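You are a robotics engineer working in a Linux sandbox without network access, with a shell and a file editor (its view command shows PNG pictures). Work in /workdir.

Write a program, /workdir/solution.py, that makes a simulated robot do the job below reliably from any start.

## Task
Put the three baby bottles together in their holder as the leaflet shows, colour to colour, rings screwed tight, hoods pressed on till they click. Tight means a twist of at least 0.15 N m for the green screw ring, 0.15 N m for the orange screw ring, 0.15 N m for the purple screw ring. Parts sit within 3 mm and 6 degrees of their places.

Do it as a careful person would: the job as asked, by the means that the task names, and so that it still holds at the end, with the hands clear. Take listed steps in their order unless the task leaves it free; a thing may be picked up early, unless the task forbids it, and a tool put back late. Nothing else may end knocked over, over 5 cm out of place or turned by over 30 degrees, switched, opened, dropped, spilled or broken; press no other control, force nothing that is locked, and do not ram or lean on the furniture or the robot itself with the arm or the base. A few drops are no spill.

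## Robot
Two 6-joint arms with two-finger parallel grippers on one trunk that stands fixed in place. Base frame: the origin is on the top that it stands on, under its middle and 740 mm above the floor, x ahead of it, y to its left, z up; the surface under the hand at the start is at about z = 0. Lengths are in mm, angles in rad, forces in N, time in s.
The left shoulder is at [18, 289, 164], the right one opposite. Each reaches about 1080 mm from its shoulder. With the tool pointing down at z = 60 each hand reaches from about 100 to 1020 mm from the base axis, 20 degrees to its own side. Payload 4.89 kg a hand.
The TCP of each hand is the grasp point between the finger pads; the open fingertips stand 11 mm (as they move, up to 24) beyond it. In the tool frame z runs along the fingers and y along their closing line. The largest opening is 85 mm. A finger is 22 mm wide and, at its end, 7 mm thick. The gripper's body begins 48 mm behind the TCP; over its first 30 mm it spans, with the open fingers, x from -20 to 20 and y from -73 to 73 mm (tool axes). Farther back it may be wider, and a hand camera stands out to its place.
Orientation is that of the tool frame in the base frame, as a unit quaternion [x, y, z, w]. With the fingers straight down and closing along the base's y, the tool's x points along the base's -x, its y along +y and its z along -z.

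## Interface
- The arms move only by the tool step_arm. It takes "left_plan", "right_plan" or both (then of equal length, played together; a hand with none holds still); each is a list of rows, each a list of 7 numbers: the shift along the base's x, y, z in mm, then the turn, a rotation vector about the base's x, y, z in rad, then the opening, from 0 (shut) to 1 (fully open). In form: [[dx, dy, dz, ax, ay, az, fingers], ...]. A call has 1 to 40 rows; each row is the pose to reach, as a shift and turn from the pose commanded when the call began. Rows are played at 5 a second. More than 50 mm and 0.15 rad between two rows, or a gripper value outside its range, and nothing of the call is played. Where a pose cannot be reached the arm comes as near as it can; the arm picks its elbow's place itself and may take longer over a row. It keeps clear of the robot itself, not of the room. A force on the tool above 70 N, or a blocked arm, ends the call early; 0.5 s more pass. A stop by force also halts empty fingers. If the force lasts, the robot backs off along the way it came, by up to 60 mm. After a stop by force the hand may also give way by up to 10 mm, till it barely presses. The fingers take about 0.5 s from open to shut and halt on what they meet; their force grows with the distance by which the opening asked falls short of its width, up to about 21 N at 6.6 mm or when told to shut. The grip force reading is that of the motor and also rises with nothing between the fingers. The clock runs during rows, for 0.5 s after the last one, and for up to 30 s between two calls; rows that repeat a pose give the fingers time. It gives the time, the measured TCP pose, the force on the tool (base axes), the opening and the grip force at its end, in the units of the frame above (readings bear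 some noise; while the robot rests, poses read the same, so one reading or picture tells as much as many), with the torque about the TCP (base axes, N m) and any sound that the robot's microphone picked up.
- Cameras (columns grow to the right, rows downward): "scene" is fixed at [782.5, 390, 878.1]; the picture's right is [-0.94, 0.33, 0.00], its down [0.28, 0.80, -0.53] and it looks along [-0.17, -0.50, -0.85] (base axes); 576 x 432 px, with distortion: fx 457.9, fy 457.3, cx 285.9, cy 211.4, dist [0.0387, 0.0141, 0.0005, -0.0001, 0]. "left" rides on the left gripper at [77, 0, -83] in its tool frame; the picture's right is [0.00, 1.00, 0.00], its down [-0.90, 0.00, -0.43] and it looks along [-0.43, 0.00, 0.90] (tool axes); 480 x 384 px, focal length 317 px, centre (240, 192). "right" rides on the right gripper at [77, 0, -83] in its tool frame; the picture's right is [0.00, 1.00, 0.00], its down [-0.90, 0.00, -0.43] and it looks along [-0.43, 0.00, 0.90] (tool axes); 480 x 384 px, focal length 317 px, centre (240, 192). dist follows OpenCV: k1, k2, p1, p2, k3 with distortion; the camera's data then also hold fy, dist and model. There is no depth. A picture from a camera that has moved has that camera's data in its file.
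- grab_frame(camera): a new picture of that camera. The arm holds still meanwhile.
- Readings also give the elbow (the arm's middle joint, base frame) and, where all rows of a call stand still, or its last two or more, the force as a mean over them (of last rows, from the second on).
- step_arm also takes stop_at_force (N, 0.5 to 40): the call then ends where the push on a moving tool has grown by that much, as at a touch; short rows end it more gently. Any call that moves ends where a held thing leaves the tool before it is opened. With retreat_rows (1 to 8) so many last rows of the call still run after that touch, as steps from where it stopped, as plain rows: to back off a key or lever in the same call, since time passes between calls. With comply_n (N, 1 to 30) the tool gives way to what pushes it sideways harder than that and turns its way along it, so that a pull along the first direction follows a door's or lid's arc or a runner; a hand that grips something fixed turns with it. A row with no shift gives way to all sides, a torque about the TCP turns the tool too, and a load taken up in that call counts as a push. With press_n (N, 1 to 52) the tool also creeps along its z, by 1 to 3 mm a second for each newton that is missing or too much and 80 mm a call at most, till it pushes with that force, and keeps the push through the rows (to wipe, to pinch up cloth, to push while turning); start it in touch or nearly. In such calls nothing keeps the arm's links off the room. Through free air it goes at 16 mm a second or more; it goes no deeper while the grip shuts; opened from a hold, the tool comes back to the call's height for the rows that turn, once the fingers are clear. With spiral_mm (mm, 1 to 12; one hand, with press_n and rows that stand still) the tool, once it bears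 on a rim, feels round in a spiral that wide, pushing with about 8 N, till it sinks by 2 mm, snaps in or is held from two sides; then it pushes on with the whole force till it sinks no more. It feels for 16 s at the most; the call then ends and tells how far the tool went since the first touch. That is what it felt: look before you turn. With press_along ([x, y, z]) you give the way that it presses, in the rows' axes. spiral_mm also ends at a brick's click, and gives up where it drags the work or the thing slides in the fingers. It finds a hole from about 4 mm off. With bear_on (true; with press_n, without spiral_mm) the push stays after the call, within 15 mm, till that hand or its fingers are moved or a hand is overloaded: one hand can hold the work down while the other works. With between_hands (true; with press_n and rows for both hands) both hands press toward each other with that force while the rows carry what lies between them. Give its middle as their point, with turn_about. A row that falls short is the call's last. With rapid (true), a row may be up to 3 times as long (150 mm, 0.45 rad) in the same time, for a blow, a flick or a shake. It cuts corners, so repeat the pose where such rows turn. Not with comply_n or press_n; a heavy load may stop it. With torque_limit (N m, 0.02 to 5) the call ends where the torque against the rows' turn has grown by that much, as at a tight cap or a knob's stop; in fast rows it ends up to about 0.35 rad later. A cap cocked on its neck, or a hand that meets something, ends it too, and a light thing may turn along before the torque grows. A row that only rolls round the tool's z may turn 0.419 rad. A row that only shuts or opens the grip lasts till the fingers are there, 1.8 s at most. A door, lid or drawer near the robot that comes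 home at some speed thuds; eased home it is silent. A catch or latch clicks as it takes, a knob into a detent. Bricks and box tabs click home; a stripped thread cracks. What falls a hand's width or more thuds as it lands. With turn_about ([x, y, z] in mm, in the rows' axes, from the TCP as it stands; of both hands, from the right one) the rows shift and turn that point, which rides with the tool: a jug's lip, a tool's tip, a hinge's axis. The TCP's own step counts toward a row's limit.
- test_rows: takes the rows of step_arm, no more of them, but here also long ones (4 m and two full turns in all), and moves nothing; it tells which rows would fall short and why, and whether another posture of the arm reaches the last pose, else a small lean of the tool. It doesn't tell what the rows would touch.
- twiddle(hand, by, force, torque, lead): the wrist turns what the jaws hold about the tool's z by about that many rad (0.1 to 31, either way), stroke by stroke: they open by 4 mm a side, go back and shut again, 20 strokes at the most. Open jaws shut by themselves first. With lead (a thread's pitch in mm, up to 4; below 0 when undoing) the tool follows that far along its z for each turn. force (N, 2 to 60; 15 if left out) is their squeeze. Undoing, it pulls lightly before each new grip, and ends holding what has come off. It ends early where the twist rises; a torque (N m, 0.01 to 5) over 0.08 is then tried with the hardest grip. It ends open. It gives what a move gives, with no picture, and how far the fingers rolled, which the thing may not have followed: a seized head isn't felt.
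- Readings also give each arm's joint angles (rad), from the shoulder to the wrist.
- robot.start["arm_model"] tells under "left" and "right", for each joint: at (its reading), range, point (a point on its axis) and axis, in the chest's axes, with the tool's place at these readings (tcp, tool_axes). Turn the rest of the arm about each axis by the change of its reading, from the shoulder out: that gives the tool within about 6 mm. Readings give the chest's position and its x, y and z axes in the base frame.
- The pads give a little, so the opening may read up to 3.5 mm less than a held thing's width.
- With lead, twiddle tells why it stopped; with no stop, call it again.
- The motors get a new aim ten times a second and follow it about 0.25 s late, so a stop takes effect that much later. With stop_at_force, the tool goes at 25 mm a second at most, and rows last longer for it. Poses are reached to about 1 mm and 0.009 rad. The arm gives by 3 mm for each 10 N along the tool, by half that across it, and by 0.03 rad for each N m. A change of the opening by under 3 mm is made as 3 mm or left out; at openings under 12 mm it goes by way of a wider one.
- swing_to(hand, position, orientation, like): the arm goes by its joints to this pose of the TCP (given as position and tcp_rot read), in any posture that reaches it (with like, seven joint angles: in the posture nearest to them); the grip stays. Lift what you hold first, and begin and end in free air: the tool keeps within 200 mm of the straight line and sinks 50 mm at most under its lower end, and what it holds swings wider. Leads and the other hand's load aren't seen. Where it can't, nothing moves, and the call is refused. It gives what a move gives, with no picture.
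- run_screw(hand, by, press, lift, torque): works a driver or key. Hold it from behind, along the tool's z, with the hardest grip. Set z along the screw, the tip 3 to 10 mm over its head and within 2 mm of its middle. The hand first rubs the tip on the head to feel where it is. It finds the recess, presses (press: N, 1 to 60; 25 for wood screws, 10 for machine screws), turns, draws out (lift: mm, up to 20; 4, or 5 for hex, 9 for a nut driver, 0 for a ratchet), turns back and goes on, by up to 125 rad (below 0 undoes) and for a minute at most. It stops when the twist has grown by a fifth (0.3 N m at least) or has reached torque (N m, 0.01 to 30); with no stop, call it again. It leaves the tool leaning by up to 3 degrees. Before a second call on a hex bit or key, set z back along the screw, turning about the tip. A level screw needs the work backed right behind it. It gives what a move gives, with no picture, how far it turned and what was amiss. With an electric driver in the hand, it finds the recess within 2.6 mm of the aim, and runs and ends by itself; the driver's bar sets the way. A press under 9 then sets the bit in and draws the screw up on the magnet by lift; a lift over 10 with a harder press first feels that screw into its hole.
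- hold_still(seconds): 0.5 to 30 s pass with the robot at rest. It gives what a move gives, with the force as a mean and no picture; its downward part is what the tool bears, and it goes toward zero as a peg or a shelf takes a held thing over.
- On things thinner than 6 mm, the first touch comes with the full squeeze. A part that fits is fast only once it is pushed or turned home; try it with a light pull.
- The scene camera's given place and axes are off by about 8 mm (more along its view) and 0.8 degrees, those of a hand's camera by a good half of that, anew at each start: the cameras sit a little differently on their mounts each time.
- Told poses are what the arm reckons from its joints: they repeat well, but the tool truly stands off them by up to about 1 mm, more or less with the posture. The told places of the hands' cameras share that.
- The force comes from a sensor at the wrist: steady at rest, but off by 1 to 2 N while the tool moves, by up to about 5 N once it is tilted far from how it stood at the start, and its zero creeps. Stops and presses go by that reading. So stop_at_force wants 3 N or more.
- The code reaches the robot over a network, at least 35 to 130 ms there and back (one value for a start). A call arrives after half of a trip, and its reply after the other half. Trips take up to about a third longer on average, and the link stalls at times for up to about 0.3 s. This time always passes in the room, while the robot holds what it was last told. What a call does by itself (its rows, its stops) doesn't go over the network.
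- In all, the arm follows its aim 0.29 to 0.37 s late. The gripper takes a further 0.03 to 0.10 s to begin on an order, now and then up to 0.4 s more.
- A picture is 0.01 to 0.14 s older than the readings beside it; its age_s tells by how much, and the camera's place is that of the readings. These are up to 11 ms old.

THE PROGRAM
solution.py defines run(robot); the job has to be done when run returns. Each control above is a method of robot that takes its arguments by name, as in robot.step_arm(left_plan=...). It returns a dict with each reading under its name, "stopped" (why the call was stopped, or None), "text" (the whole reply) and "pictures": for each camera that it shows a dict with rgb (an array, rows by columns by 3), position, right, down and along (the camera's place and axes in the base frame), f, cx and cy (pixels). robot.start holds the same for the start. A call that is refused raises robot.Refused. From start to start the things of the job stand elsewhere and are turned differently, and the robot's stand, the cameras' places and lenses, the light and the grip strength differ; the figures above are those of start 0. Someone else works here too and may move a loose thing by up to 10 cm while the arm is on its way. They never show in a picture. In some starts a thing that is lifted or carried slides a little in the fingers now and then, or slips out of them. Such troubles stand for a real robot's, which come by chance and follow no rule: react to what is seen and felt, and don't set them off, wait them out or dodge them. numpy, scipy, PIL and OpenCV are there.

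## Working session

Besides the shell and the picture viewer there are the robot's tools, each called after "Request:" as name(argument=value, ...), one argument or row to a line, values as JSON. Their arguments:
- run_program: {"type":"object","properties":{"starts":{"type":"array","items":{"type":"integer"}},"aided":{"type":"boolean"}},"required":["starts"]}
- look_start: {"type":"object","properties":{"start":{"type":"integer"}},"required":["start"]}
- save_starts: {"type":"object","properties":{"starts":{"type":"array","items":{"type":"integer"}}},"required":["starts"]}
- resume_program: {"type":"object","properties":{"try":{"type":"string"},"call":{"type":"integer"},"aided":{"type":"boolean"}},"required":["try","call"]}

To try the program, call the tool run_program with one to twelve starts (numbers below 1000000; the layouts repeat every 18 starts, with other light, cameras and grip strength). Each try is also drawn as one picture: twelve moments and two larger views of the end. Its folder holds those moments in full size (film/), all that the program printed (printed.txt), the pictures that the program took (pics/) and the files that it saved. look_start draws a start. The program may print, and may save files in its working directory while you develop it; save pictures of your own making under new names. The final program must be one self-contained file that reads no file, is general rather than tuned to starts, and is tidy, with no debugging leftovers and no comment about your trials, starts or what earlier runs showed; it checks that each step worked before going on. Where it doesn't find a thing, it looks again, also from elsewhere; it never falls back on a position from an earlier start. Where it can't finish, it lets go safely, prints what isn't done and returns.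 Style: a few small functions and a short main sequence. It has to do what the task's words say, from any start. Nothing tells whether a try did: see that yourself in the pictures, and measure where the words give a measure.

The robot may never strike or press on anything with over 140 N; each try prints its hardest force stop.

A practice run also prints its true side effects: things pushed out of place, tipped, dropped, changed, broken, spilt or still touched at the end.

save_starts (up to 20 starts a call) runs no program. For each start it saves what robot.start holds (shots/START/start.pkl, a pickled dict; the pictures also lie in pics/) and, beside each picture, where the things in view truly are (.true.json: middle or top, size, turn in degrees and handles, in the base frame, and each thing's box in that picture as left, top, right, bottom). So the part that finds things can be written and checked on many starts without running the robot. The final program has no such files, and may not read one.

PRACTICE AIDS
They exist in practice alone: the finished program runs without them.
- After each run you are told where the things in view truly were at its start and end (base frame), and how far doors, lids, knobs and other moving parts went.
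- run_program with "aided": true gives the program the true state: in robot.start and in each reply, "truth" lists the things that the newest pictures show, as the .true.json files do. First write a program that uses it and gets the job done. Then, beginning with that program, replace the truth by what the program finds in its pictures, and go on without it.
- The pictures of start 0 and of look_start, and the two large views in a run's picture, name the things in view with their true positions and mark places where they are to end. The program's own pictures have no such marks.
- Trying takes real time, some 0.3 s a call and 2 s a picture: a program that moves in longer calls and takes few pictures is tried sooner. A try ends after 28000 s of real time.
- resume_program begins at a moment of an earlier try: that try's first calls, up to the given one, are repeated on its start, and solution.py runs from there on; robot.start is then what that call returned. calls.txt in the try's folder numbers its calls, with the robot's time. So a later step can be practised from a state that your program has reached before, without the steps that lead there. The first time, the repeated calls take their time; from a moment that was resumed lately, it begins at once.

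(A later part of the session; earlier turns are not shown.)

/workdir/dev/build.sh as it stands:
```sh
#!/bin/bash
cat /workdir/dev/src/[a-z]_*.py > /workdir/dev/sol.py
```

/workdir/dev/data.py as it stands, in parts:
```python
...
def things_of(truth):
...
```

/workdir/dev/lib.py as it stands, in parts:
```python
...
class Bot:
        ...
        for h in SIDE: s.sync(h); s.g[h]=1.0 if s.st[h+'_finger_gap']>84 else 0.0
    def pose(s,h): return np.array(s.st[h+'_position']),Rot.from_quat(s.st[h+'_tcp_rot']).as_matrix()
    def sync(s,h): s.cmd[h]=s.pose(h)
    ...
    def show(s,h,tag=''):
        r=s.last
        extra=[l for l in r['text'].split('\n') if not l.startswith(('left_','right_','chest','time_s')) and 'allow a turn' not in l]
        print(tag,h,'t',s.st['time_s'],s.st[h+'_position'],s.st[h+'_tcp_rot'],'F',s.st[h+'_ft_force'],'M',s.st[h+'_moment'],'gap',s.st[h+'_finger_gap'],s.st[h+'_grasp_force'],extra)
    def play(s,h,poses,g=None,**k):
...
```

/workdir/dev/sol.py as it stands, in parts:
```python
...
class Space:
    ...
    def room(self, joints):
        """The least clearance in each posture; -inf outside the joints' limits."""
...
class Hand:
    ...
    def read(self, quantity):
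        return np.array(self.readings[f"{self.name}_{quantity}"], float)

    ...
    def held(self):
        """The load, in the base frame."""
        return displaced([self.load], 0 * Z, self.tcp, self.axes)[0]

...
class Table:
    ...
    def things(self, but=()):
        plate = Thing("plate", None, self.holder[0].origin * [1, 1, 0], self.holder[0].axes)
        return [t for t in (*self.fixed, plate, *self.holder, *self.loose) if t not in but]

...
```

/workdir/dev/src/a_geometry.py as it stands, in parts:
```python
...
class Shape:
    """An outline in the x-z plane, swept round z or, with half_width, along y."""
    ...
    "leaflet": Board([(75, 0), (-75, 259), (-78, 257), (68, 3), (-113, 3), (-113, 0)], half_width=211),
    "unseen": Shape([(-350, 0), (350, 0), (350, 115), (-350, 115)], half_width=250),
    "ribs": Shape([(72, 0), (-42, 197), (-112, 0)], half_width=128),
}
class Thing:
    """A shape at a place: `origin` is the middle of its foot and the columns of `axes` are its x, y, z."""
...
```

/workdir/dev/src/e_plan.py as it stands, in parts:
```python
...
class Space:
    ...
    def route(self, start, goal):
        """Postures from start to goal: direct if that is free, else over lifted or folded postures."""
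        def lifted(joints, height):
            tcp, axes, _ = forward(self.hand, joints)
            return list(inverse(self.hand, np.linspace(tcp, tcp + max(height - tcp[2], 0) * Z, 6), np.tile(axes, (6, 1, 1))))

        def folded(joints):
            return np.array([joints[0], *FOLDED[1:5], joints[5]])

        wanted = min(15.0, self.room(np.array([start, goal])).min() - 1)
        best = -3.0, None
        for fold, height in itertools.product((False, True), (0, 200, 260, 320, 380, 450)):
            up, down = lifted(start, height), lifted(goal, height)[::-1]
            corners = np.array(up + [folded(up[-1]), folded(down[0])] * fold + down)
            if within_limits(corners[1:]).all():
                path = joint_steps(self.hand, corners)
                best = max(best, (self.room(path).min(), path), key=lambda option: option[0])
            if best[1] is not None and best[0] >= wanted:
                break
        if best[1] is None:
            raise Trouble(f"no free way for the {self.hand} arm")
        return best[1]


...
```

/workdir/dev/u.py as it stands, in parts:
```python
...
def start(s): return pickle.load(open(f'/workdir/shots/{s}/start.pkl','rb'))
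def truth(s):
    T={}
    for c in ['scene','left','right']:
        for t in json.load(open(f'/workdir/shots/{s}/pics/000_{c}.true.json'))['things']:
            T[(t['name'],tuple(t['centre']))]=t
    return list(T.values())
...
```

```bash
cd /workdir; cat dev/src/g_job.py; cat dev/data.py; cat tmp/mont.py tmp/p.sh
```

```text
# ---------------------------------------------------------------- the table as the robot knows it

STEPS = ("bottle", "vent", "teat", "ring", "hood")
SEAT = {"bottle": 12.0, "vent": 52.0, "teat": 124.0, "ring": 110.5, "hood": 127.0}
LET_GO = {"bottle": 12.0, "vent": 58.0, "teat": 124.0, "ring": 117.0, "hood": 127.5}
ENTRY = {"bottle": 36.0, "vent": 76.0, "teat": 14.0, "ring": 58.0, "hood": 50.0}
SURE = {"bottle": 0.45, "vent": 0.45, "teat": 0.27, "ring": 0.5, "hood": 0.5}
SOCKET_PITCH = 84.0


class Table:
    """The leaflet, the holder with what has been put into it, and the loose parts."""

    def __init__(self):
        self.fixed, self.loose = [], []
        self.holder = [Thing("socket", colour, (SOCKET_PITCH * place, 0, 12))
                       for colour, place in (("orange", 0), ("green", -1), ("purple", 1))]

    def things(self, but=()):
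        plate = Thing("plate", None, self.holder[0].origin * [1, 1, 0], self.holder[0].axes)
        return [t for t in (*self.fixed, plate, *self.holder, *self.loose) if t not in but]

    def stack(self, colour):
        return [t for t in self.holder if t.colour == colour]

    def open_colours(self, kind):
        return [c for c in COLOURS if kind not in [t.kind for t in self.stack(c)]]

    def missing(self, held=()):
        """The parts that are neither in the holder nor seen on the table nor held."""
        lacking = [Thing(kind, None if kind in ("vent", "teat") else colour)
                   for kind in STEPS for colour in self.open_colours(kind)]
        for part in (*self.loose, *held):
            lacking.remove(next(t for t in lacking if (t.kind, t.colour) == (part.kind, part.colour)))
        return lacking

    def find_leaflet(self, views):
        found = search_all(views, turnings([Thing("leaflet", None)], 6), [], 2, reach=120, step=12)
        if not found or found[0][0] < 0.35:
            raise Trouble("the leaflet's stand is not to be seen")
        board = found[0][1][0]
        self.fixed = [board, Thing("ribs", None, board.origin, board.axes)]

    def find_holder(self, views):
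        found = search_all(views, turnings(self.holder, 6), self.fixed, 4)
        if not found or found[0][0] < 0.35:
            return False
        self.holder = found[0][1]
        return True

    def find_parts(self, views, held=()):
        """Adds those of the missing parts that the views show."""
        for paint in dict.fromkeys(t.paint for t in self.missing(held)):
            kinds = {t.kind: t for t in self.missing(held) if t.paint == paint}
            bodies = [body for part in kinds.values() for body in restings(part)]
            for score, (part,) in search_all(views, bodies, self.things(), 6):
                if part.kind == "bottle":
                    part.colour = band_colour(views, part, self.things())
                wanted = any((t.kind, t.colour) == (part.kind, part.colour) for t in self.missing(held))
                apart = clearance(part.world(part.shape.skin), self.loose).min() > -6
                if score > SURE[part.kind] and wanted and apart:
                    self.loose.append(part)


# ---------------------------------------------------------------- the job

Plan = collections.namedtuple("Plan", "hand part colour lean pick_spin place_spin")


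class Job:
    def __init__(self, robot):
        readings = dict(robot.start)
        self.hands = [Hand(robot, name, readings) for name in SIDE]
        self.table = Table()

    def other(self, hand):
        return self.hands[hand is self.hands[0]]

    def space(self, hand, gap=None, but=(), load=None):
        """What the hand must keep clear of while the other arm is parked."""
        other = self.other(hand)
        tcp, axes, links = forward(other.name, other.parked)
        arm = [*links, (tcp - 95 * axes[:, 2], tcp - 20 * axes[:, 2], 105)]
        return Space(hand.name, self.table.things(but), arm, hand.gap if gap is None else gap, load or hand.load)

    def go(self, hand, joints):
        """Takes the arm to a posture by a free way, after the other arm has made room."""
        other = self.other(hand)
        if np.abs(other.joints - other.parked).max() > 0.1:
            other.follow(self.space(other).route(other.joints, other.parked))
        hand.follow(self.space(hand).route(hand.joints, joints))

    def inspect(self, hand, point, like, distance=110.0):
        """A view of the point from a free place, with the tool as nearly as may be turned like `like`."""
        axes = np.concatenate([[like], *(tool_axes(SPINS[::3], lean) for lean in LEANS[[0, 3, 4]])])
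        costs = np.linalg.norm(turn_between(like, axes), axis=1)
        space = self.space(hand)
        options = sorted(itertools.product(range(len(axes)), (0, 40, 90, 150, 220)), key=lambda o: costs[o[0]] + o[1] / 250)
        for batch in np.array_split(options, 12):
            turned, depth = axes[batch[:, 0]], distance + batch[:, 1]
            aside = 77 - (depth + 83) * (0.12 if hand.load else 0.3)
            tcp = point - aside[:, None] * turned[..., 0] - depth[:, None] * turned[..., 2]
            joints = inverse(hand.name, tcp, turned)
            sight = np.linspace(point, tcp + turned @ [77, 0, -83], 20, axis=1)[:, 5:]
            free = (space.room(joints) > 8) & (clearance(sight, self.table.fixed).min(1) > 15)
            if free.any():
                self.go(hand, joints[free.argmax()])
                return hand.look()
        raise Trouble(f"the {hand.name} camera cannot get a view")

    def survey(self):
        """Looks round from high up, corrects the cameras on the holder and finds the parts."""
        views = {hand: self.look_round(hand) for hand in self.hands}
        everything = sum(views.values(), [])
        self.table.find_leaflet(everything)
        if not self.table.find_holder(everything):
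            raise Trouble("the holder is not to be seen")
        self.table.fixed.append(Thing("unseen", None, (400, 0, 0)))
        for hand in self.hands:
            middle = self.table.holder[0].middle
            views[hand] += [self.inspect(hand, middle, tool_axes(yaw), distance)
                            for yaw, distance in ((0, 200), (1.5, 160), (2.8, 260), (-1.5, 200), (-2.6, 160))]
            self.table.holder = refine(views[hand], self.table.holder, self.table.fixed[:2], ON_TABLE,
                                       reaches=(14, 10, 6, 4, 3, 2, 1.5, 1.5), mount_spread=5.0)
        self.table.fixed.pop()
        everything = sum(views.values(), [])
        self.table.find_leaflet(everything)
        self.table.find_parts(everything)

    def look_round(self, hand):
        """Lifts the hand without swinging the arm and takes pictures all round the wrist."""
        high, pictures = np.array([hand.joints[0], -0.12, 1.42, 1.3, np.pi / 2, 0.0]), []
        for roll in (-2.6, -1.3, 0.0, 1.3, 2.6):
            hand.follow(joint_steps(hand.name, [hand.joints, high + roll * np.eye(6)[5]]))
            pictures.append(hand.picture())
        hand.follow(joint_steps(hand.name, [hand.joints, hand.parked]))
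        hand.wood = table_chroma([picture[0] for picture in pictures])
        return [View(*picture, hand.mount, hand.wood) for picture in pictures]

    def goal(self, part, colour):
        """The part where it is let go on that colour's stack."""
        below = self.table.stack(colour)[-1]
        return Thing(part.kind, colour, [*below.world(below.shape.height * Z)[:2], LET_GO[part.kind]])

    def plan(self, kind):
        """The easiest way to take one of the loose parts of this kind to an open place."""
        gap, best = GRIPS[kind].opened, (-np.inf, None)
        parts, colours = [t for t in self.table.loose if t.kind == kind], self.table.open_colours(kind)

        @functools.cache
        def placing(hand, colour, lean):
            space = self.space(hand, gap, but=self.table.stack(colour))
            return space.ease(*grip_poses(self.goal(parts[0], colour), lean), (0, (ENTRY[kind] + 10) * Z))

        for lean, hand, part in itertools.product(LEANS, self.hands, parts):
            if best[0] > 2 * ROOMY - 4 - 2 * lean ** 2:
                break
            tcp, axes = grip_poses(part, lean)
            picking = self.space(hand, gap, but=[part]).ease(tcp, axes, (0, -25 * axes[..., 2], -70 * axes[..., 2], HOVER * Z))
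            for colour in [c for c in colours if part.colour in (c, None) and picking.max() > -np.inf]:
                ease = placing(hand, colour, lean)
                if picking.max() + ease.max() > best[0]:
                    best = picking.max() + ease.max(), Plan(hand, part, colour, lean, SPINS[picking.argmax()], SPINS[ease.argmax()])
        if not best[1]:
            raise Trouble(f"no free grip on a {kind}")
        return best[1]

    def recheck(self, views, part):
        """Renews a loose part's place from close views."""
        others = self.table.things(but=[part])
        self.table.loose.remove(part)
        score, found = search(views, [[part]], others, part.middle, reach=8, step=2)
        if score < SURE[part.kind]:
            raise Trouble(f"the {part.kind} is not where it was")
        self.table.loose += found
        return found[0]

    def pick(self, plan):
        hand, part, grip = plan.hand, plan.part, GRIPS[plan.part.kind]
        hand.grip(grip.opened)
        views = [self.inspect(hand, part.middle, grip_poses(part, plan.lean, plan.pick_spin)[1], 130)]
        part = self.recheck(views, part)
        tcp, axes = grip_poses(part, plan.lean, plan.pick_spin)
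        self.go(hand, inverse(hand.name, tcp - 70 * axes[:, 2], axes))
        part = self.recheck([hand.look(), *views], part)
        tcp, axes = grip_poses(part, plan.lean, plan.pick_spin)
        hand.slide(tcp - 55 * axes[:, 2], axes)
        if not hand.slide(tcp, axes, 5, stop_at_force=8):
            hand.slide(tcp - 70 * axes[:, 2], axes)
            raise Trouble(f"the fingers met something at the {part.kind}")
        hand.grip(grip.closed)
        self.table.loose.remove(part)
        hand.load = part.at(hand.axes.T @ (part.origin - hand.tcp), hand.axes.T @ part.axes)
        hand.load.origin[1] = 0
        hand.slide(hand.tcp + HOVER * Z)
        self.measure_load(hand, hand.look())

    def measure_load(self, hand, view):
        """Finds how the part sits between the fingers."""
        held, shifts = hand.held, level_grid(8, 1)[:, [0, 2, 1]] @ hand.axes.T
        held = held.at(held.origin + shifts[support([view], [held], [], shifts, 3).argmax()])
        squeeze = 10 if held.kind in ("teat", "hood") else 0
        held, = refine([view], [held], [], (3, 1, 3, 1, 6, 1, squeeze), hand.axes, (12, 8, 5, 3, 2, 1.5))
        if abs(hand.gap - GRIPS[held.kind].width) > 4 or support([view], [held], [])[0] < 0.2:
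            raise Trouble(f"the {held.kind} is not in the fingers")
        rigid = Rotation.from_matrix(held.axes).as_matrix()
        hand.load = held.at(hand.axes.T @ (held.origin - hand.tcp), hand.axes.T @ rigid)

    def aim(self, hand, goal, like):
        """The tool pose, turned like `like`, that stands the load upright at the goal."""
        upright = like @ hand.load.axes[:, 2]
        axes = turn(unit(np.cross(upright, Z) + 1e-12) * np.arccos(min(upright[2], 1))) @ like
        return goal.origin - axes @ hand.load.origin, axes

    def follow_holder(self, views, colour, held=()):
        """Renews the place of the holder and of the top of one stack."""
        others = [*self.table.fixed, *self.table.loose, *held]
        holder = refine(views, self.table.holder, others, (4, 4, 0.01, 0.01, 0.01, 2), reaches=(8, 5, 3, 2, 1.5))
        if support(views, holder, others)[0] < 0.3:
            raise Trouble("the holder is not where it was")
        self.table.holder = holder
        stack = self.table.stack(colour)
        top = refine(views, stack[-2:][stack[-1].kind == "bottle":], self.table.things(but=stack[-2:]) + list(held),
                     (1, 1, 0.01, 0.01, 0.01, 0.01), reaches=(4, 2, 1.5))
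        return top[-1]

    def place(self, plan):
        hand, kind, colour = plan.hand, plan.part.kind, plan.colour
        goal = self.goal(plan.part, colour)
        like = self.aim(hand, goal, grip_poses(goal, plan.lean, plan.place_spin)[1])[1]
        view = self.inspect(hand, self.table.stack(colour)[-1].middle, like, 130)
        self.measure_load(hand, view)
        goal.origin[:2] = self.follow_holder([view], colour, [hand.held]).middle[:2]
        tcp, axes = self.aim(hand, goal, like)
        self.go(hand, inverse(hand.name, tcp + (ENTRY[kind] + 10) * Z, axes))
        self.measure_load(hand, hand.look())
        tcp, axes = self.aim(hand, goal, like)
        hand.slide(tcp + ENTRY[kind] * Z, axes)
        hand.slide(tcp + 12 * Z, axes, 5, stop_at_force=6) and hand.slide(tcp - 1 * Z, axes, 2, stop_at_force=5)
        if hand.tcp[2] > tcp[2] + 3:
            raise Trouble(f"the {kind} does not go home")
        hand.grip(GRIPS[kind].opened)
        hand.load = None
        self.table.holder.append(goal.at([*goal.origin[:2], LET_GO[kind] if kind == "ring" else SEAT[kind]]))
        hand.slide(hand.tcp + (ENTRY[kind] + 10) * Z)
        self.verify(hand, colour)

    def verify(self, hand, colour):
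        """Checks from two sides that the top part of the stack sits in its place."""
        part = self.table.stack(colour)[-1]
        top, like = part.world(part.shape.height * Z), hand.axes
        views = [self.inspect(hand, top, axes, 90) for axes in (like, turn(1.5 * Z) @ like)]
        others = self.table.things(but=[part])
        seen, = refine(views, [part], others, (2, 2, 2, 3, 3, 0.01))
        off = seen.world(seen.shape.height * Z) - top
        score = support(views, [seen], others)[0]
        print("verify", part.kind, colour, off.round(1), np.degrees(seen.tilt).round(1), round(score, 2))

    def screw(self, colour):
        """Runs the ring down and tightens it. The fingertips bear on its shoulder, which keeps the bottle still."""
        ring = self.table.stack(colour)[-1]
        tcp = ring.origin + (16 + fingertip(42.5)) * Z
        hand, first, sweep = self.widest_sweep(tcp, colour)
        hand.grip(54)
        self.go(hand, inverse(hand.name, tcp + 60 * Z, first))
        for stroke in range(8):
            idle = hand.read("moment")[2]
            hand.slide(tcp + 4 * Z, first, 5, stop_at_force=8)
            hand.slide(tcp + 1 * Z, first, 5, stop_at_force=8)
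            hand.grip(0)
            hand.roll(0, 1, press_n=15)
            print("start", hand.tcp, hand.gap, hand.read("ft_force"))
            hand.roll(-(sweep - 0.8), 0.2, press_n=15)
            tcp[2] = hand.tcp[2]
            print("stroke", hand.tcp, hand.read("moment")[2] - idle, hand.read("ft_force"))
            if tcp[2] < SEAT["ring"] + 16 + fingertip(42.5) + 1.2:
                hand.step(np.zeros((6, 3)), np.zeros((6, 3)), press_n=46)
                for _ in range(2):
                    hand.roll(-0.35, 0.05, press_n=46, torque_limit=0.4)
                    print("tight", hand.tcp, hand.read("moment")[2] - idle, hand.read("ft_force"), hand.readings["stopped"])
                break
            hand.grip(54)
            hand.slide(tcp + 25 * Z)
            hand.follow(joint_steps(hand.name, [hand.joints, inverse(hand.name, tcp + 8 * Z, first)]))
        hand.grip(54)
        ring.origin[2] = SEAT["ring"]
        hand.slide(tcp + 90 * Z)

    def widest_sweep(self, tcp, colour):
        """The hand that can turn farthest clockwise about the upright through tcp, its first axes and the angle."""
        best = 0, None
        for hand in sorted(self.hands, key=lambda h: np.abs(h.joints - h.parked).max() < 0.1):
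            joints = np.tile(inverse(hand.name, tcp, tool_axes(0.0)), (59, 1))
            joints[:, 5] = SIDE[hand.name] * np.linspace(2.9, -2.9, 59)
            if not within_limits(joints).all():
                continue
            axes = forward(hand.name, joints)[1]
            free = self.space(hand, 54, self.table.stack(colour)).room_at(tcp, axes, (-8 * Z, 60 * Z)) > 0
            for start, stop in np.flatnonzero(np.diff(np.r_[0, free, 0])).reshape(-1, 2):
                if stop - start > best[0]:
                    best = stop - start, (hand, axes[start], (stop - start - 1) * 0.1)
        if best[0] < 15:
            raise Trouble("no room to turn the ring")
        return best[1]

    def click(self, colour):
        """Presses the hood home with the shut fingers."""
        hood = self.table.stack(colour)[-1]
        tcp = hood.world((hood.shape.height + fingertip(0)) * Z)
        hand, first, sweep = self.widest_sweep(tcp, colour)
        axes = turn(-sweep / 2 * Z) @ first
        hand.grip(0)
        self.go(hand, inverse(hand.name, tcp + 25 * Z, axes))
        hand.slide(tcp - 3 * Z, axes, 3, stop_at_force=5)
        for force in (20, 35, 50):
            hand.step(np.zeros((6, 3)), np.zeros((6, 3)), press_n=force)
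            print("click", force, hand.tcp, hand.read("ft_force"), "heard" in hand.readings["text"])
            if "heard" in hand.readings["text"]:
                break
        hand.slide(tcp + 70 * Z)


def run(robot):
    job = Job(robot)
    job.survey()
    for kind in STEPS:
        for _ in COLOURS:
            plan = job.plan(kind)
            job.pick(plan)
            job.place(plan)
            if kind == "ring":
                job.screw(plan.colour)
            if kind == "hood":
                job.click(plan.colour)
    for hand in job.hands:
        job.go(hand, hand.parked)
import sys, pickle, glob, numpy as np, cv2
sys.path.insert(0,'/workdir/dev')
from sol import *
np.set_printoptions(precision=2,suppress=True,linewidth=200)
KIND={'banded':'bottle','vent':'vent','teat':'teat','ring':'ring','hood':'hood'}
def things_of(truth):
    out=[]
    for t in truth:
        n=t['name']; c=np.array(t['centre'],float)
        col=n.split()[0] if n.split()[0] in COLOURS else None
        if 'holder' in n:
            A=turn(np.radians(t['yaw'])*Z)
            for i,k in enumerate(COLOURS): out.append(Thing('socket',k,c*[1,1,0]+A@[(i-1)*84,4,12],A))
            continue
        k=[v for key,v in KIND.items() if key in n][0]
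        th=Thing(k,col,c-SHAPES[k].height/2*Z); th.truth=t; out.append(th)
    return out
def survey(s):
    D=pickle.load(open(glob.glob(f'/workdir/runs/01[45]_start{s}/survey.pkl')[0],'rb'))
    mounts={h:np.zeros(6) for h in SIDE}
    wood={h:table_chroma([d['pic'] for d in D if d['hand']==h]) for h in SIDE}
    V=[]
    for d in D:
        v=View(d['pic'],*d['pose'],d['gap'],mounts[d['hand']],wood[d['hand']]); v.rgb=d['pic']['rgb']; v.hand=d['hand']; V.append(v)
    T={(t['name'],tuple(t['centre'])):t for d in D for t in d['truth']}
    return V,things_of(T.values()),wood
STARTS=[18,19,20,21,22,23,24,25,26,27,30,34]
PAL={'green':(0,200,0),'orange':(0,120,255),'purple':(200,0,160),'blue':(255,160,60),'white':(255,255,255),'amber':(0,255,255),'wood':(60,60,60)}
def paintpic(v): return (sum(v.paint[k][...,None]*np.array(c) for k,c in PAL.items())*(0.3+0.7*v.free[...,None])).astype(np.uint8)
def grid(ims,cols):
    ims=list(ims)
    while len(ims)%cols: ims.append(ims[0]*0)
    return np.vstack([np.hstack(ims[i:i+cols]) for i in range(0,len(ims),cols)])
def overlay(v,things,others=(),sc=1):
    im=cv2.resize(v.rgb[:,:,::-1],None,fx=sc,fy=sc,interpolation=cv2.INTER_CUBIC)
    for t in things:
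        p,a,o=v.contour(t,[x for x in others if x is not t])
        if not len(p): continue
        px=v.project(t.world(p))
        for q,oo,f in zip((px+.5)*sc-.5,o,sample(v.free,px)):
            if f>.5: cv2.circle(im,(int(round(q[0])),int(round(q[1]))),0 if sc<2 else 1,(0,0,255) if oo else (255,0,0),-1)
    return im
def world(s):
    V,T,_=survey(s); K=pickle.load(open(f'/workdir/tmp/known{s}.pkl','rb'))
    L=Thing(*K[0]); S={t.colour:t for t in T if t.kind=='socket'}; a,b=S['green'].origin,S['purple'].origin
    plate=Thing('plate',None,(a+b)/2*[1,1,0],turn(np.arctan2(*(b-a)[1::-1])*Z))
    parts=[t for t in T if t.kind not in('socket','vent')]+[Thing(*k) for k in K if k[0]=='vent']
    return L,plate,S,parts
import sys, cv2, numpy as np
# usage: mont.py out cols scale [rot] files...
out=sys.argv[1]; cols=int(sys.argv[2]); sc=float(sys.argv[3]); fs=sys.argv[4:]
rot=False
if fs[0]=='rot': rot=True; fs=fs[1:]
ims=[]
for f in fs:
    im=cv2.imread(f)
    if rot: im=im[::-1,::-1].copy()
    im=cv2.resize(im,None,fx=sc,fy=sc,interpolation=cv2.INTER_CUBIC if sc>1 else cv2.INTER_AREA)
    cv2.putText(im,f.split('/')[-1][:-4],(3,14),0,0.5,(0,0,255),1)
    ims.append(im)
H=max(i.shape[0] for i in ims); W=max(i.shape[1] for i in ims)
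ims=[cv2.copyMakeBorder(i,0,H-i.shape[0],0,W-i.shape[1],0) for i in ims]
while len(ims)%cols: ims.append(np.zeros_like(ims[0]))
cv2.imwrite(out,np.vstack([np.hstack(ims[i:i+cols]) for i in range(0,len(ims),cols)]))
#!/bin/bash
grep -v '^STOP' $1/printed.txt | sed -e 's/the commanded pose is.*//' | cut -c1-${2:-260}
```

```bash
cd /workdir; df -h . | tail -1; du -sh runs; ls runs | tail -5; ls runs/015_start34 runs/015_start34/pics | head -50; head -20 runs/015_start34/calls.txt; cat solution.py; cat runs/015_start34/printed.txt | head -20
```

```text
/dev/vda        252G  1.8G   80G   3% /
237M	runs
014_start25
014_start26
015_start27
015_start30
015_start34
runs/015_start34:
calls.txt
film
film.png
pics
printed.txt
solution.py
survey.pkl

runs/015_start34/pics:
000_left.json
000_left.png
000_right.json
000_right.png
000_scene.json
000_scene.png
004_left.json
004_left.png
007_left.json
007_left.png
009_left.json
009_left.png
013_left.json
013_left.png
016_left.json
016_left.png
020_right.json
020_right.png
022_right.json
022_right.png
025_right.json
025_right.png
029_right.json
029_right.png
031_right.json
031_right.png
1 1.8 s step_arm
2 3.5 s step_arm
3 4.7 s step_arm
4 4.8 s grab_frame
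5 7.7 s step_arm
6 7.8 s grab_frame
7 10.6 s step_arm
8 10.7 s grab_frame
9 14.4 s step_arm
10 18.0 s step_arm
11 18.1 s grab_frame
12 20.9 s step_arm
13 20.9 s grab_frame
14 25.6 s step_arm
15 26.7 s step_arm
16 27.0 s grab_frame
17 29.8 s step_arm
18 29.9 s grab_frame
19 32.7 s step_arm
20 32.8 s grab_frame
import sys, pickle; sys.path.insert(0,'/workdir/dev')
from lib import *
def run(robot):
    b=Bot(robot); out=[]
    for h in SIDE:
        p,R=b.cmd[h]; q=ik(h,p,R); q[1]=-0.12; q[2]=1.42; q[3]=1.3; q[4]=np.pi/2
        b.joint(h,*fk(h,q)[:2])
    for h in SIDE:
        q=ik(h,*b.cmd[h])
        for r in (0,-1.3,-2.6,1.3,2.6):
            q[5]=r; b.joint(h,*fk(h,q)[:2]); rep=b.shot(h)
            out.append(dict(hand=h,pic=rep['pictures'][h],truth=rep['truth'],pose=b.pose(h),gap=b.st[h+'_finger_gap']))
        q[5]=0; b.joint(h,*fk(h,q)[:2])
    pickle.dump(out,open('survey.pkl','wb'))
```

View /workdir/start0/pics/000_scene.png

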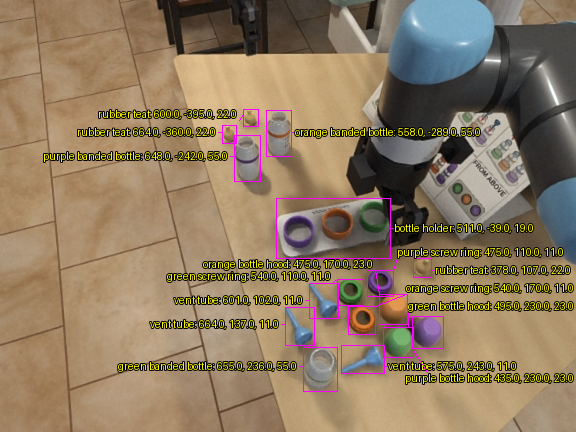

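```bash
cd /workdir; cat > dev/spy.py <<'E'
"""Development wrapper: records every call, and replays them offline."""
import pickle, sys, time, traceback, cv2, numpy as np
def pack(r):
    r=dict(r)
    if r.get('pictures'):
        r['pictures']={k:{**p,'rgb':cv2.imencode('.png',p['rgb'])[1]} for k,p in r['pictures'].items()}
    return r
def unpack(r):
    r=dict(r)
    if r.get('pictures'):
        r['pictures']={k:{**p,'rgb':cv2.imdecode(p['rgb'],1)} for k,p in r['pictures'].items()}
    return r
def where():
    return '/'.join(f.name for f in traceback.extract_stack() if f.filename.endswith('sol.py'))
class Spy:
    def __init__(s,robot):
        s.robot=robot; s.start=robot.start; s.Refused=robot.Refused; s.n=0; s.truth=robot.start.get('truth')
        s.f=open('log.pkl','wb'); pickle.dump(('start',{},pack(robot.start),'',0),s.f); s.t=time.process_time()
    def __getattr__(s,name):
        def call(**kw):
            cpu=time.process_time()-s.t
            try: r=getattr(s.robot,name)(**kw)
            except s.Refused as e:
                print('REFUSED',name,e,where()); pickle.dump((name,kw,{'refused':str(e)},where(),cpu),s.f); raise
            s.n+=1
            if r.get('truth'): s.truth=r['truth']
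            pickle.dump((name,kw,pack(r),where(),cpu),s.f); s.f.flush()
            t=r.get('text','')
            if r.get('stopped') or 'heard' in t or 'out of reach' in t:
                print(f'  [{s.n}] {where()[4:]}:',r.get('stopped'),[l for l in t.split('\n') if 'heard' in l or 'out of reach' in l])
            s.t=time.process_time()
            return r
        return call
def load(run):
    out=[]
    with open(f'/workdir/runs/{run}/log.pkl','rb') as f:
        while True:
            try: out.append(pickle.load(f))
            except EOFError: return out
class End(BaseException): pass
class Replay:
    class Refused(Exception): pass
    def __init__(s,run,upto=10**9):
        s.log=load(run); s.start=unpack(s.log[0][2]); s.n=0; s.upto=upto; s.truth=s.start.get('truth')
    def __getattr__(s,name):
        def call(**kw):
            s.n+=1
            if s.n>=len(s.log) or s.n>s.upto or s.log[s.n][0]!=name: raise End(s.n,name)
            r=unpack(s.log[s.n][2])
            if r.get('truth'): s.truth=r['truth']
            return r
        return call
E
cat > dev/wrap.py <<'E'
import sys, traceback; sys.path.insert(0,'/workdir/dev')
import numpy as np, shutil
np.set_printoptions(precision=2,suppress=True,linewidth=200)
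import sol, spy
def run(robot):
    shutil.copy('/workdir/dev/sol.py','sol_used.py')
    try: sol.run(spy.Spy(robot))
    except Exception: traceback.print_exc(file=sys.stdout)
E
cp dev/wrap.py solution.py; dev/build.sh
```

```text
(no output)
```

Request:
run_program(
  starts=[1],
  aided=true,
)

```text
start 1: the program ran to its end; ended at 91 s after 40 calls; force stops 0; side effects: none; picture: runs/016_start1/film.png
truly, at the start (base frame, mm): bottle holder middle [499.0, -111.0, 19.0], turned -110.0 degrees; green banded bottle middle [651.0, 253.0, 55.0], turned -178.0 degrees; vent tube middle [670.0, 91.0, 11.0], turned 51.0 degrees; rubber teat middle [669.0, -328.0, 22.0], turned -155.0 degrees; orange banded bottle middle [665.0, -255.0, 55.0], turned 90.0 degrees; vent tube middle [613.0, 137.0, 11.0], turned 141.0 degrees; rubber teat middle [588.0, -328.0, 22.0], turned -167.0 degrees; purple banded bottle middle [666.0, -409.0, 55.0], turned -67.0 degrees; vent tube middle [573.0, 243.0, 11.0], turned -129.0 degrees; rubber teat middle [462.0, 106.0, 22.0], turned 16.0 degrees; green screw ring middle [540.0, 110.0, 11.0], turned -180.0 degrees; green bottle hood middle [495.0, 230.0, 23.0], turned 90.0 degrees; orange screw ring middle [540.0, 170.0, 11.0], turned 90.0 degrees; orange bottle hood middle [475.0, 170.0, 23.0], turned 90.0 degrees; purple screw ring middle [381.0, 117.0, 11.0], turned 121.0 degrees; purple bottle hood middle [435.0, 230.0, 23.0], turned 0.0 degrees
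truly, at the end (base frame, mm): bottle holder middle [499.0, -111.0, 19.0], turned -110.0 degrees; green banded bottle middle [651.0, 253.0, 55.0], turned -178.0 degrees; vent tube middle [670.0, 91.0, 11.0], turned 51.0 degrees; rubber teat middle [669.0, -328.0, 22.0], turned -155.0 degrees; orange banded bottle middle [665.0, -255.0, 55.0], turned 90.0 degrees; vent tube middle [613.0, 137.0, 11.0], turned 141.0 degrees; rubber teat middle [588.0, -328.0, 22.0], turned -167.0 degrees; purple banded bottle middle [666.0, -409.0, 55.0], turned -67.0 degrees; vent tube middle [573.0, 243.0, 11.0], turned -129.0 degrees; rubber teat middle [462.0, 106.0, 22.0], turned 16.0 degrees; green screw ring middle [540.0, 110.0, 11.0], turned -180.0 degrees; green bottle hood middle [495.0, 230.0, 23.0], turned 90.0 degrees; orange screw ring middle [540.0, 170.0, 11.0], turned 90.0 degrees; orange bottle hood middle [475.0, 170.0, 23.0], turned 90.0 degrees; purple screw ring middle [381.0, 117.0, 11.0], turned 121.0 degrees; purple bottle hood middle [435.0, 230.0, 23.0], turned 0.0 degrees
Traceback (most recent call last):
  File "solution.py", line 7, in run
    try: sol.run(spy.Spy(robot))
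         ~~~~~~~^^^^^^^^^^^^^^^^
  File "/workdir/dev/sol.py", line 1043, in run
    job.survey()
    ~~~~~~~~~~^^
  File "/workdir/dev/sol.py", line 839, in survey
    views[hand] += [self.inspect(hand, middle, tool_axes(yaw), distance)
                    ~~~~~~~~~~~~^^^^^^^^^^^^^^^^^^^^^^^^^^^^^^^^^^^^^^^^
  File "/workdir/dev/sol.py", line 825, in inspect
    self.go(hand, joints[free.argmax()])
    ~~~~~~~^^^^^^^^^^^^^^^^^^^^^^^^^^^^^
  File "/workdir/dev/sol.py", line 809, in go
    hand.follow(self.space(hand).route(hand.joints, joints))
                ~~~~~~~~~~~~~~~~~~~~~~^^^^^^^^^^^^^^^^^^^^^
  File "/workdir/dev/sol.py", line 643, in route
    raise Trouble(f"no free way for the {self.hand} arm")
sol.Trouble: no free way for the right arm
```

```bash
cd /workdir; cat > dev/rep.py <<'E'
import sys; sys.path.insert(0,'/workdir/dev')
from data import *
import sol, spy, traceback
def replay(run,upto=10**9):
    """Runs sol.run on the recorded replies; gives the frames' locals by function name at the end."""
    R=spy.Replay(run,upto)
    try: sol.run(R); return R,{}
    except BaseException as e:
        print('ended:',repr(e),'at call',R.n)
        tb=e.__traceback__; L={}
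        while tb: L[tb.tb_frame.f_code.co_name]=tb.tb_frame.f_locals; tb=tb.tb_next
        return R,L
def calls(run,a=0,b=10**9):
    for i,(n,kw,r,w,cpu) in enumerate(spy.load(run)):
        if a<=i<b and i:
            h='left' if ('left_plan' in kw or kw.get('camera')=='left') else 'right'
            o={k:v for k,v in kw.items() if 'plan' not in k}
            print(i,w[4:],h[0],len(kw.get(h+'_plan',[])),o,f'cpu{cpu:.1f}',r.get('time_s'),r.get(h+'_position'),r.get(h+'_finger_gap'),r.get(h+'_ft_force'),r.get('stopped') or '')
E
cat > tmp/a.py <<'E'
import sys; sys.path.insert(0,'/workdir/dev')
from rep import *
calls('016_start1')
R,L=replay('016_start1')
r=L['route']; print(r['start'],r['goal'],r['wanted'],r['self'].room(np.array([r['start'],r['goal']])))
for t in r['self'].things: print(t.kind,t.origin,np.degrees(np.arctan2(t.axes[1,0],t.axes[0,0])))
print([h.mount for h in L['run']['job'].hands])
E
time python tmp/a.py
```

```text
1 survey/look_round/follow/step l 13 {} cpu0.0 3.4 [492.1, 150.8, 379.5] 85.2 [0.6, 0.0, 0.5] 
2 survey/look_round/follow/step l 12 {} cpu0.0 6.5 [431.0, 169.8, 448.1] 85.2 [0.8, 0.6, 0.3] 
3 survey/look_round/picture l 0 {'camera': 'left'} cpu0.0 None None None None 
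4 survey/look_round/follow/step l 11 {} cpu0.0 9.4 [430.9, 169.7, 448.5] 85.2 [0.7, -0.1, 0.4] 
5 survey/look_round/picture l 0 {'camera': 'left'} cpu0.0 None None None None 
6 survey/look_round/follow/step l 11 {} cpu0.0 12.4 [430.6, 169.6, 449.0] 85.2 [1.1, 0.3, 0.6] 
7 survey/look_round/picture l 0 {'camera': 'left'} cpu0.0 None None None None 
8 survey/look_round/follow/step l 11 {} cpu0.0 15.4 [431.0, 169.9, 448.7] 85.2 [0.9, 0.3, -0.1] 
9 survey/look_round/picture l 0 {'camera': 'left'} cpu0.0 None None None None 
10 survey/look_round/follow/step l 11 {} cpu0.0 18.5 [430.9, 169.9, 449.1] 85.2 [0.6, -0.3, 0.1] 
11 survey/look_round/picture l 0 {'camera': 'left'} cpu0.0 None None None None 
12 survey/look_round/follow/step l 11 {} cpu0.0 21.5 [308.8, 206.4, 498.8] 85.2 [0.3, 0.4, 0.7] 
13 survey/look_round/follow/step l 11 {} cpu0.0 24.4 [181.8, 244.1, 516.1] 85.2 [1.4, 0.3, 0.3] 
14 survey/look_round/follow/step r 12 {} cpu0.5 28.0 [490.8, -255.0, 403.4] 85.2 [0.3, -0.1, 1.1] 
15 survey/look_round/follow/step r 11 {} cpu0.0 30.9 [475.9, -255.5, 447.8] 85.2 [-0.3, -0.1, 0.3] 
16 survey/look_round/picture r 0 {'camera': 'right'} cpu0.0 None None None None 
17 survey/look_round/follow/step r 11 {} cpu0.0 33.9 [476.6, -255.9, 448.9] 85.2 [0.2, -0.1, 0.5] 
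18 survey/look_round/picture r 0 {'camera': 'right'} cpu0.0 None None None None 
19 survey/look_round/follow/step r 11 {} cpu0.0 36.9 [476.6, -255.9, 449.4] 85.2 [0.2, -0.5, 0.9] 
20 survey/look_round/picture r 0 {'camera': 'right'} cpu0.0 None None None None 
21 survey/look_round/follow/step r 11 {} cpu0.0 39.9 [475.8, -255.7, 449.2] 85.2 [0.4, -0.1, 0.7] 
22 survey/look_round/picture r 0 {'camera': 'right'} cpu0.0 None None None None 
23 survey/look_round/follow/step r 11 {} cpu0.0 42.9 [476.2, -255.9, 447.9] 85.2 [0.3, -0.9, 0.3] 
24 survey/look_round/picture r 0 {'camera': 'right'} cpu0.0 None None None None 
25 survey/look_round/follow/step r 11 {} cpu0.0 45.8 [349.1, -264.8, 497.4] 85.2 [0.4, -0.1, 0.4] 
26 survey/look_round/follow/step r 11 {} cpu0.0 48.8 [216.4, -274.6, 516.2] 85.2 [0.0, -0.3, 0.2] 
27 survey/inspect/go/follow/step l 14 {} cpu10.7 63.0 [452.5, -114.6, 374.5] 85.2 [0.6, -0.5, 0.0] 
28 survey/inspect/look/picture l 0 {'camera': 'left'} cpu0.0 None None None None 
29 survey/inspect/go/follow/step l 13 {} cpu0.1 66.5 [501.0, -175.2, 405.1] 85.2 [0.2, 1.2, 0.5] 
30 survey/inspect/look/picture l 0 {'camera': 'left'} cpu0.0 None None None None 
31 survey/inspect/go/follow/step l 14 {} cpu0.1 70.2 [519.7, -161.8, 395.3] 85.2 [0.1, -0.3, 0.5] 
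32 survey/inspect/go/follow/step l 14 {} cpu0.0 73.7 [539.0, -147.2, 384.9] 85.2 [0.2, -0.6, 1.3] 
33 survey/inspect/go/follow/step l 14 {} cpu0.0 77.2 [554.3, -131.7, 374.9] 85.2 [0.4, 0.3, 0.9] 
34 survey/inspect/look/picture l 0 {'camera': 'left'} cpu0.0 None None None None 
35 survey/inspect/go/follow/step l 17 {} cpu0.1 81.5 [501.7, -61.3, 375.6] 85.2 [0.6, 0.1, 0.2] 
36 survey/inspect/look/picture l 0 {'camera': 'left'} cpu0.0 None None None None 
37 survey/inspect/go/follow/step l 10 {} cpu0.1 84.5 [558.6, -82.6, 405.2] 85.2 [0.5, -0.1, 0.2] 
38 survey/inspect/look/picture l 0 {'camera': 'left'} cpu0.0 None None None None 
39 survey/inspect/go/follow/step l 10 {} cpu0.9 88.2 [394.1, 113.5, 532.1] 85.2 [0.2, -0.2, 0.4] 
40 survey/inspect/go/follow/step l 10 {} cpu0.0 90.9 [182.3, 243.3, 515.9] 85.2 [0.6, 0.7, 0.4] 
ended: Trouble('no free way for the right arm') at call 40
[ 0.07 -0.6   1.5   0.9   1.57  0.  ] [ 0.4  -0.03  1.53  1.5   1.57  0.4 ] -16.432549792842075 [-15.43   8.74]
leaflet [ 281.55 -196.45    0.  ] -9.738517058523279
ribs [ 281.55 -196.45    0.  ] -9.738517058523279
unseen [400.   0.   0.] 0.0
plate [ 501.73 -112.66    0.  ] -110.25032353671821
socket [ 501.73 -112.66   12.  ] -110.25032353671821
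socket [530.81 -33.85  12.  ] -110.25032353671821
socket [ 472.66 -191.46   12.  ] -110.25032353671821
[array([ 1.51,  5.79,  2.39, -0.42, -2.16,  1.07]), array([0., 0., 0., 0., 0., 0.])]
real	0m15.152s
user	0m15.076s
sys	0m0.230s
```

```bash
cd /workdir; python - <<'E'
import re
def sub(f,a,b):
    s=open(f).read(); assert s.count(a)==1,(f,a,s.count(a)); open(f,'w').write(s.replace(a,b))
sub('dev/src/a_geometry.py','''    "unseen": Shape([(-350, 0), (350, 0), (350, 115), (-350, 115)], half_width=250),\n''','')
sub('dev/src/g_job.py','''        self.table.fixed.append(Thing("unseen", None, (400, 0, 0)))\n''','')
sub('dev/src/g_job.py','''        self.table.fixed.pop()\n''','')
sub('dev/src/g_job.py','self.table.fixed[:2]','self.table.fixed')
sub('dev/src/e_plan.py','best = -3.0, None','best = min(-3.0, wanted - 2), None')
E
cat > dev/ed.py <<'E'
def sub(f,a,b,n=1):
    import glob
    f,=glob.glob(f'/workdir/dev/src/{f}*.py'); s=open(f).read(); assert s.count(a)==n,(f,a,s.count(a)); open(f,'w').write(s.replace(a,b))
E
dev/build.sh
```

```text
(no output)
```

Request:
run_program(
  starts=[1],
  aided=true,
)

```text
start 1: the program ran to its end; ended at 173 s after 70 calls; force stops 0; side effects: daycare green bottle is still touched; picture: runs/017_start1/film.png
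truly, at the start (base frame, mm): bottle holder middle [499.0, -111.0, 19.0], turned -110.0 degrees; green banded bottle middle [651.0, 253.0, 55.0], turned -178.0 degrees; vent tube middle [670.0, 91.0, 11.0], turned 51.0 degrees; rubber teat middle [669.0, -328.0, 22.0], turned -155.0 degrees; orange banded bottle middle [665.0, -255.0, 55.0], turned 90.0 degrees; vent tube middle [613.0, 137.0, 11.0], turned 141.0 degrees; rubber teat middle [588.0, -328.0, 22.0], turned -167.0 degrees; purple banded bottle middle [666.0, -409.0, 55.0], turned -67.0 degrees; vent tube middle [573.0, 243.0, 11.0], turned -129.0 degrees; rubber teat middle [462.0, 106.0, 22.0], turned 16.0 degrees; green screw ring middle [540.0, 110.0, 11.0], turned -180.0 degrees; green bottle hood middle [495.0, 230.0, 23.0], turned 90.0 degrees; orange screw ring middle [540.0, 170.0, 11.0], turned 90.0 degrees; orange bottle hood middle [475.0, 170.0, 23.0], turned 90.0 degrees; purple screw ring middle [381.0, 117.0, 11.0], turned 121.0 degrees; purple bottle hood middle [435.0, 230.0, 23.0], turned 0.0 degrees
truly, at the end (base frame, mm): bottle holder middle [499.0, -111.0, 19.0], turned -110.0 degrees; green banded bottle middle [529.0, -33.0, 86.0], turned 155.0 degrees; vent tube middle [670.0, 91.0, 11.0], turned 51.0 degrees; rubber teat middle [669.0, -328.0, 22.0], turned -155.0 degrees; orange banded bottle middle [665.0, -255.0, 55.0], turned 90.0 degrees; vent tube middle [613.0, 137.0, 11.0], turned 141.0 degrees; rubber teat middle [588.0, -328.0, 22.0], turned -167.0 degrees; purple banded bottle middle [666.0, -409.0, 55.0], turned -67.0 degrees; vent tube middle [573.0, 243.0, 11.0], turned -129.0 degrees; rubber teat middle [462.0, 106.0, 22.0], turned 16.0 degrees; green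 screw ring middle [540.0, 110.0, 11.0], turned -180.0 degrees; green bottle hood middle [495.0, 230.0, 23.0], turned 90.0 degrees; orange screw ring middle [540.0, 170.0, 11.0], turned 90.0 degrees; orange bottle hood middle [475.0, 170.0, 23.0], turned 90.0 degrees; purple screw ring middle [381.0, 117.0, 11.0], turned 121.0 degrees; purple bottle hood middle [435.0, 230.0, 23.0], turned 0.0 degrees
  [70] place/slide/step: stopped in row 7 (left hand): the force on the tool changed by as much as was asked; the commanded pose now lies on the row's line, as far along as the tool got []
Traceback (most recent call last):
  File "solution.py", line 7, in run
    try: sol.run(spy.Spy(robot))
         ~~~~~~~^^^^^^^^^^^^^^^^
  File "/workdir/dev/sol.py", line 1045, in run
    job.place(plan)
    ~~~~~~~~~^^^^^^
  File "/workdir/dev/sol.py", line 956, in place
    raise Trouble(f"the {kind} does not go home")
sol.Trouble: the bottle does not go home
```

```bash
cd /workdir; cat > tmp/a.py <<'E'
import sys; sys.path.insert(0,'/workdir/dev')
from rep import *
calls('017_start1',52)
R,L=replay('017_start1')
job=L['run']['job']; p=L['place']
print([h.mount for h in job.hands])
h=p['hand']; print('goal',p['goal'].origin,'held',h.held.origin,h.held.axes[:,2],h.held.middle,'load',h.load.origin,h.load.axes[:,2])
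for t in R.truth: print(t['name'],t['centre'],t.get('yaw'),t.get('tilt'))
print(R.truth[0])
T=things_of([t for l in R.log for t in l[2].get('truth',[])][:60])
for t in job.table.things():
    c=[x for x in T if x.kind==t.kind]
    if c:
        x=min(c,key=lambda x:np.linalg.norm(x.middle-t.middle)); print(t.kind,t.colour,x.colour,(t.middle-x.middle))
E
time python tmp/a.py; python tmp/mont.py tmp/m.png 3 1 $(ls runs/017_start1/pics/*.png | tail -6)
```

```text
52 pick/grip/step l 1 {} cpu29.9 144.9 [182.4, 244.5, 515.4] 66.5 [1.3, 0.7, -0.1] 
53 pick/inspect/go/follow/step r 12 {} cpu0.1 148.3 [407.9, -209.7, 392.7] 85.2 [0.7, 0.5, 0.0] 
54 pick/inspect/go/follow/step r 11 {} cpu0.0 151.2 [216.8, -274.4, 516.4] 85.2 [0.5, 0.1, -0.3] 
55 pick/inspect/go/follow/step l 17 {} cpu0.0 155.3 [664.3, 252.4, 185.9] 66.5 [1.0, 0.2, 0.5] 
56 pick/inspect/look/picture l 0 {'camera': 'left'} cpu0.0 None None None None 
57 pick/go/follow/step l 2 {} cpu0.1 156.7 [650.5, 252.0, 148.5] 66.5 [0.6, -0.1, 0.3] 
58 pick/look/picture l 0 {'camera': 'left'} cpu0.0 None None None None 
59 pick/slide/step l 1 {} cpu0.2 157.8 [651.1, 252.0, 132.3] 66.5 [0.7, -0.3, 0.6] 
60 pick/slide/step l 11 {'stop_at_force': 8} cpu0.0 160.8 [651.2, 252.4, 78.1] 66.5 [0.5, -0.3, 0.8] 
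61 pick/grip/step l 1 {} cpu0.0 162.5 [651.1, 252.4, 78.3] 53.5 [0.7, -0.6, 0.7] 
62 pick/slide/step l 5 {} cpu0.0 164.2 [651.1, 252.0, 203.9] 53.5 [0.8, 0.2, 0.1] 
63 pick/look/picture l 0 {'camera': 'left'} cpu0.0 None None None None 
64 place/inspect/go/follow/step l 9 {} cpu0.2 167.1 [577.8, -60.0, 153.8] 53.5 [0.8, 0.0, 0.2] 
65 place/inspect/look/picture l 0 {'camera': 'left'} cpu0.0 None None None None 
66 place/go/follow/step l 2 {} cpu0.3 168.5 [531.5, -33.8, 134.5] 53.5 [0.7, -0.4, -0.3] 
67 place/look/picture l 0 {'camera': 'left'} cpu0.0 None None None None 
68 place/slide/step l 1 {} cpu0.2 169.6 [526.6, -33.7, 141.0] 53.5 [0.5, 0.1, -0.3] 
69 place/slide/step l 5 {'stop_at_force': 6} cpu0.0 171.4 [526.8, -34.0, 116.9] 53.5 [0.6, 0.3, -0.5] 
70 place/slide/step l 7 {'stop_at_force': 5} cpu0.0 173.3 [526.5, -33.5, 109.1] 53.5 [0.0, 0.2, -0.3] stopped in row 7 (left hand): the force on the tool changed by as much as was asked; the commanded pose now lies on the row's line, as far along as the tool got
ended: Trouble('the bottle does not go home') at call 70
[array([ 0.51,  3.96,  2.74, -1.17, -1.74,  1.17]), array([ 3.23,  1.06, -4.67,  0.06, -0.02, -0.89])]
goal [530.25 -33.6   12.  ] held [529.91 -33.02  16.03] [ 0. -0.  1.] [529.92 -33.25  71.03] load [ 3.74 -1.15 93.05] [-0.07  0.03 -1.  ]
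bottle holder [499.0, -111.0, 19.0] -110.0 0
green banded bottle [529.0, -33.0, 86.0] 155.0 4
vent tube [670.0, 91.0, 11.0] 51.0 79
rubber teat [669.0, -328.0, 22.0] -155.0 0
orange banded bottle [665.0, -255.0, 55.0] 90.0 0
vent tube [613.0, 137.0, 11.0] 141.0 79
rubber teat [588.0, -328.0, 22.0] -167.0 0
purple banded bottle [666.0, -409.0, 55.0] -67.0 0
vent tube [573.0, 243.0, 11.0] -129.0 79
rubber teat [462.0, 106.0, 22.0] 16.0 0
green screw ring [540.0, 110.0, 11.0] -180.0 0
green bottle hood [495.0, 230.0, 23.0] 90.0 0
orange screw ring [540.0, 170.0, 11.0] 90.0 0
orange bottle hood [475.0, 170.0, 23.0] 90.0 0
purple screw ring [381.0, 117.0, 11.0] 121.0 0
purple bottle hood [435.0, 230.0, 23.0] 0.0 0
{'name': 'bottle holder', 'centre': [499.0, -111.0, 19.0], 'size': [250.0, 104.0, 38.0], 'yaw': -110.0, 'tilt': 0, 'foot_top_z': [0.0, 38.0]}
socket orange orange [-1.49 -0.13  0.  ]
socket green green [-1.26 -0.22 -0.  ]
socket purple purple [-1.73 -0.05  0.  ]
bottle orange orange [1.39 0.12 0.  ]
bottle purple purple [ 1.32 -1.14  0.  ]
vent None None [ 0.27 -0.49  0.82]
vent None None [ 0.24 -0.3   0.82]
teat None None [ 2.57 -0.65  0.  ]
teat None None [ 0.3  -0.06  0.  ]
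teat None None [-0.14 -0.82 -0.  ]
hood green green [-0.05 -0.37  0.  ]
ring green green [0.21 0.4  0.  ]
hood orange orange [-0.22  0.25  0.  ]
ring orange orange [-0. -0.  0.]
hood purple purple [-0.11 -0.29  0.  ]
ring purple purple [-0.53 -0.55  0.  ]
real	0m49.020s
user	0m47.978s
sys	0m0.338s
```

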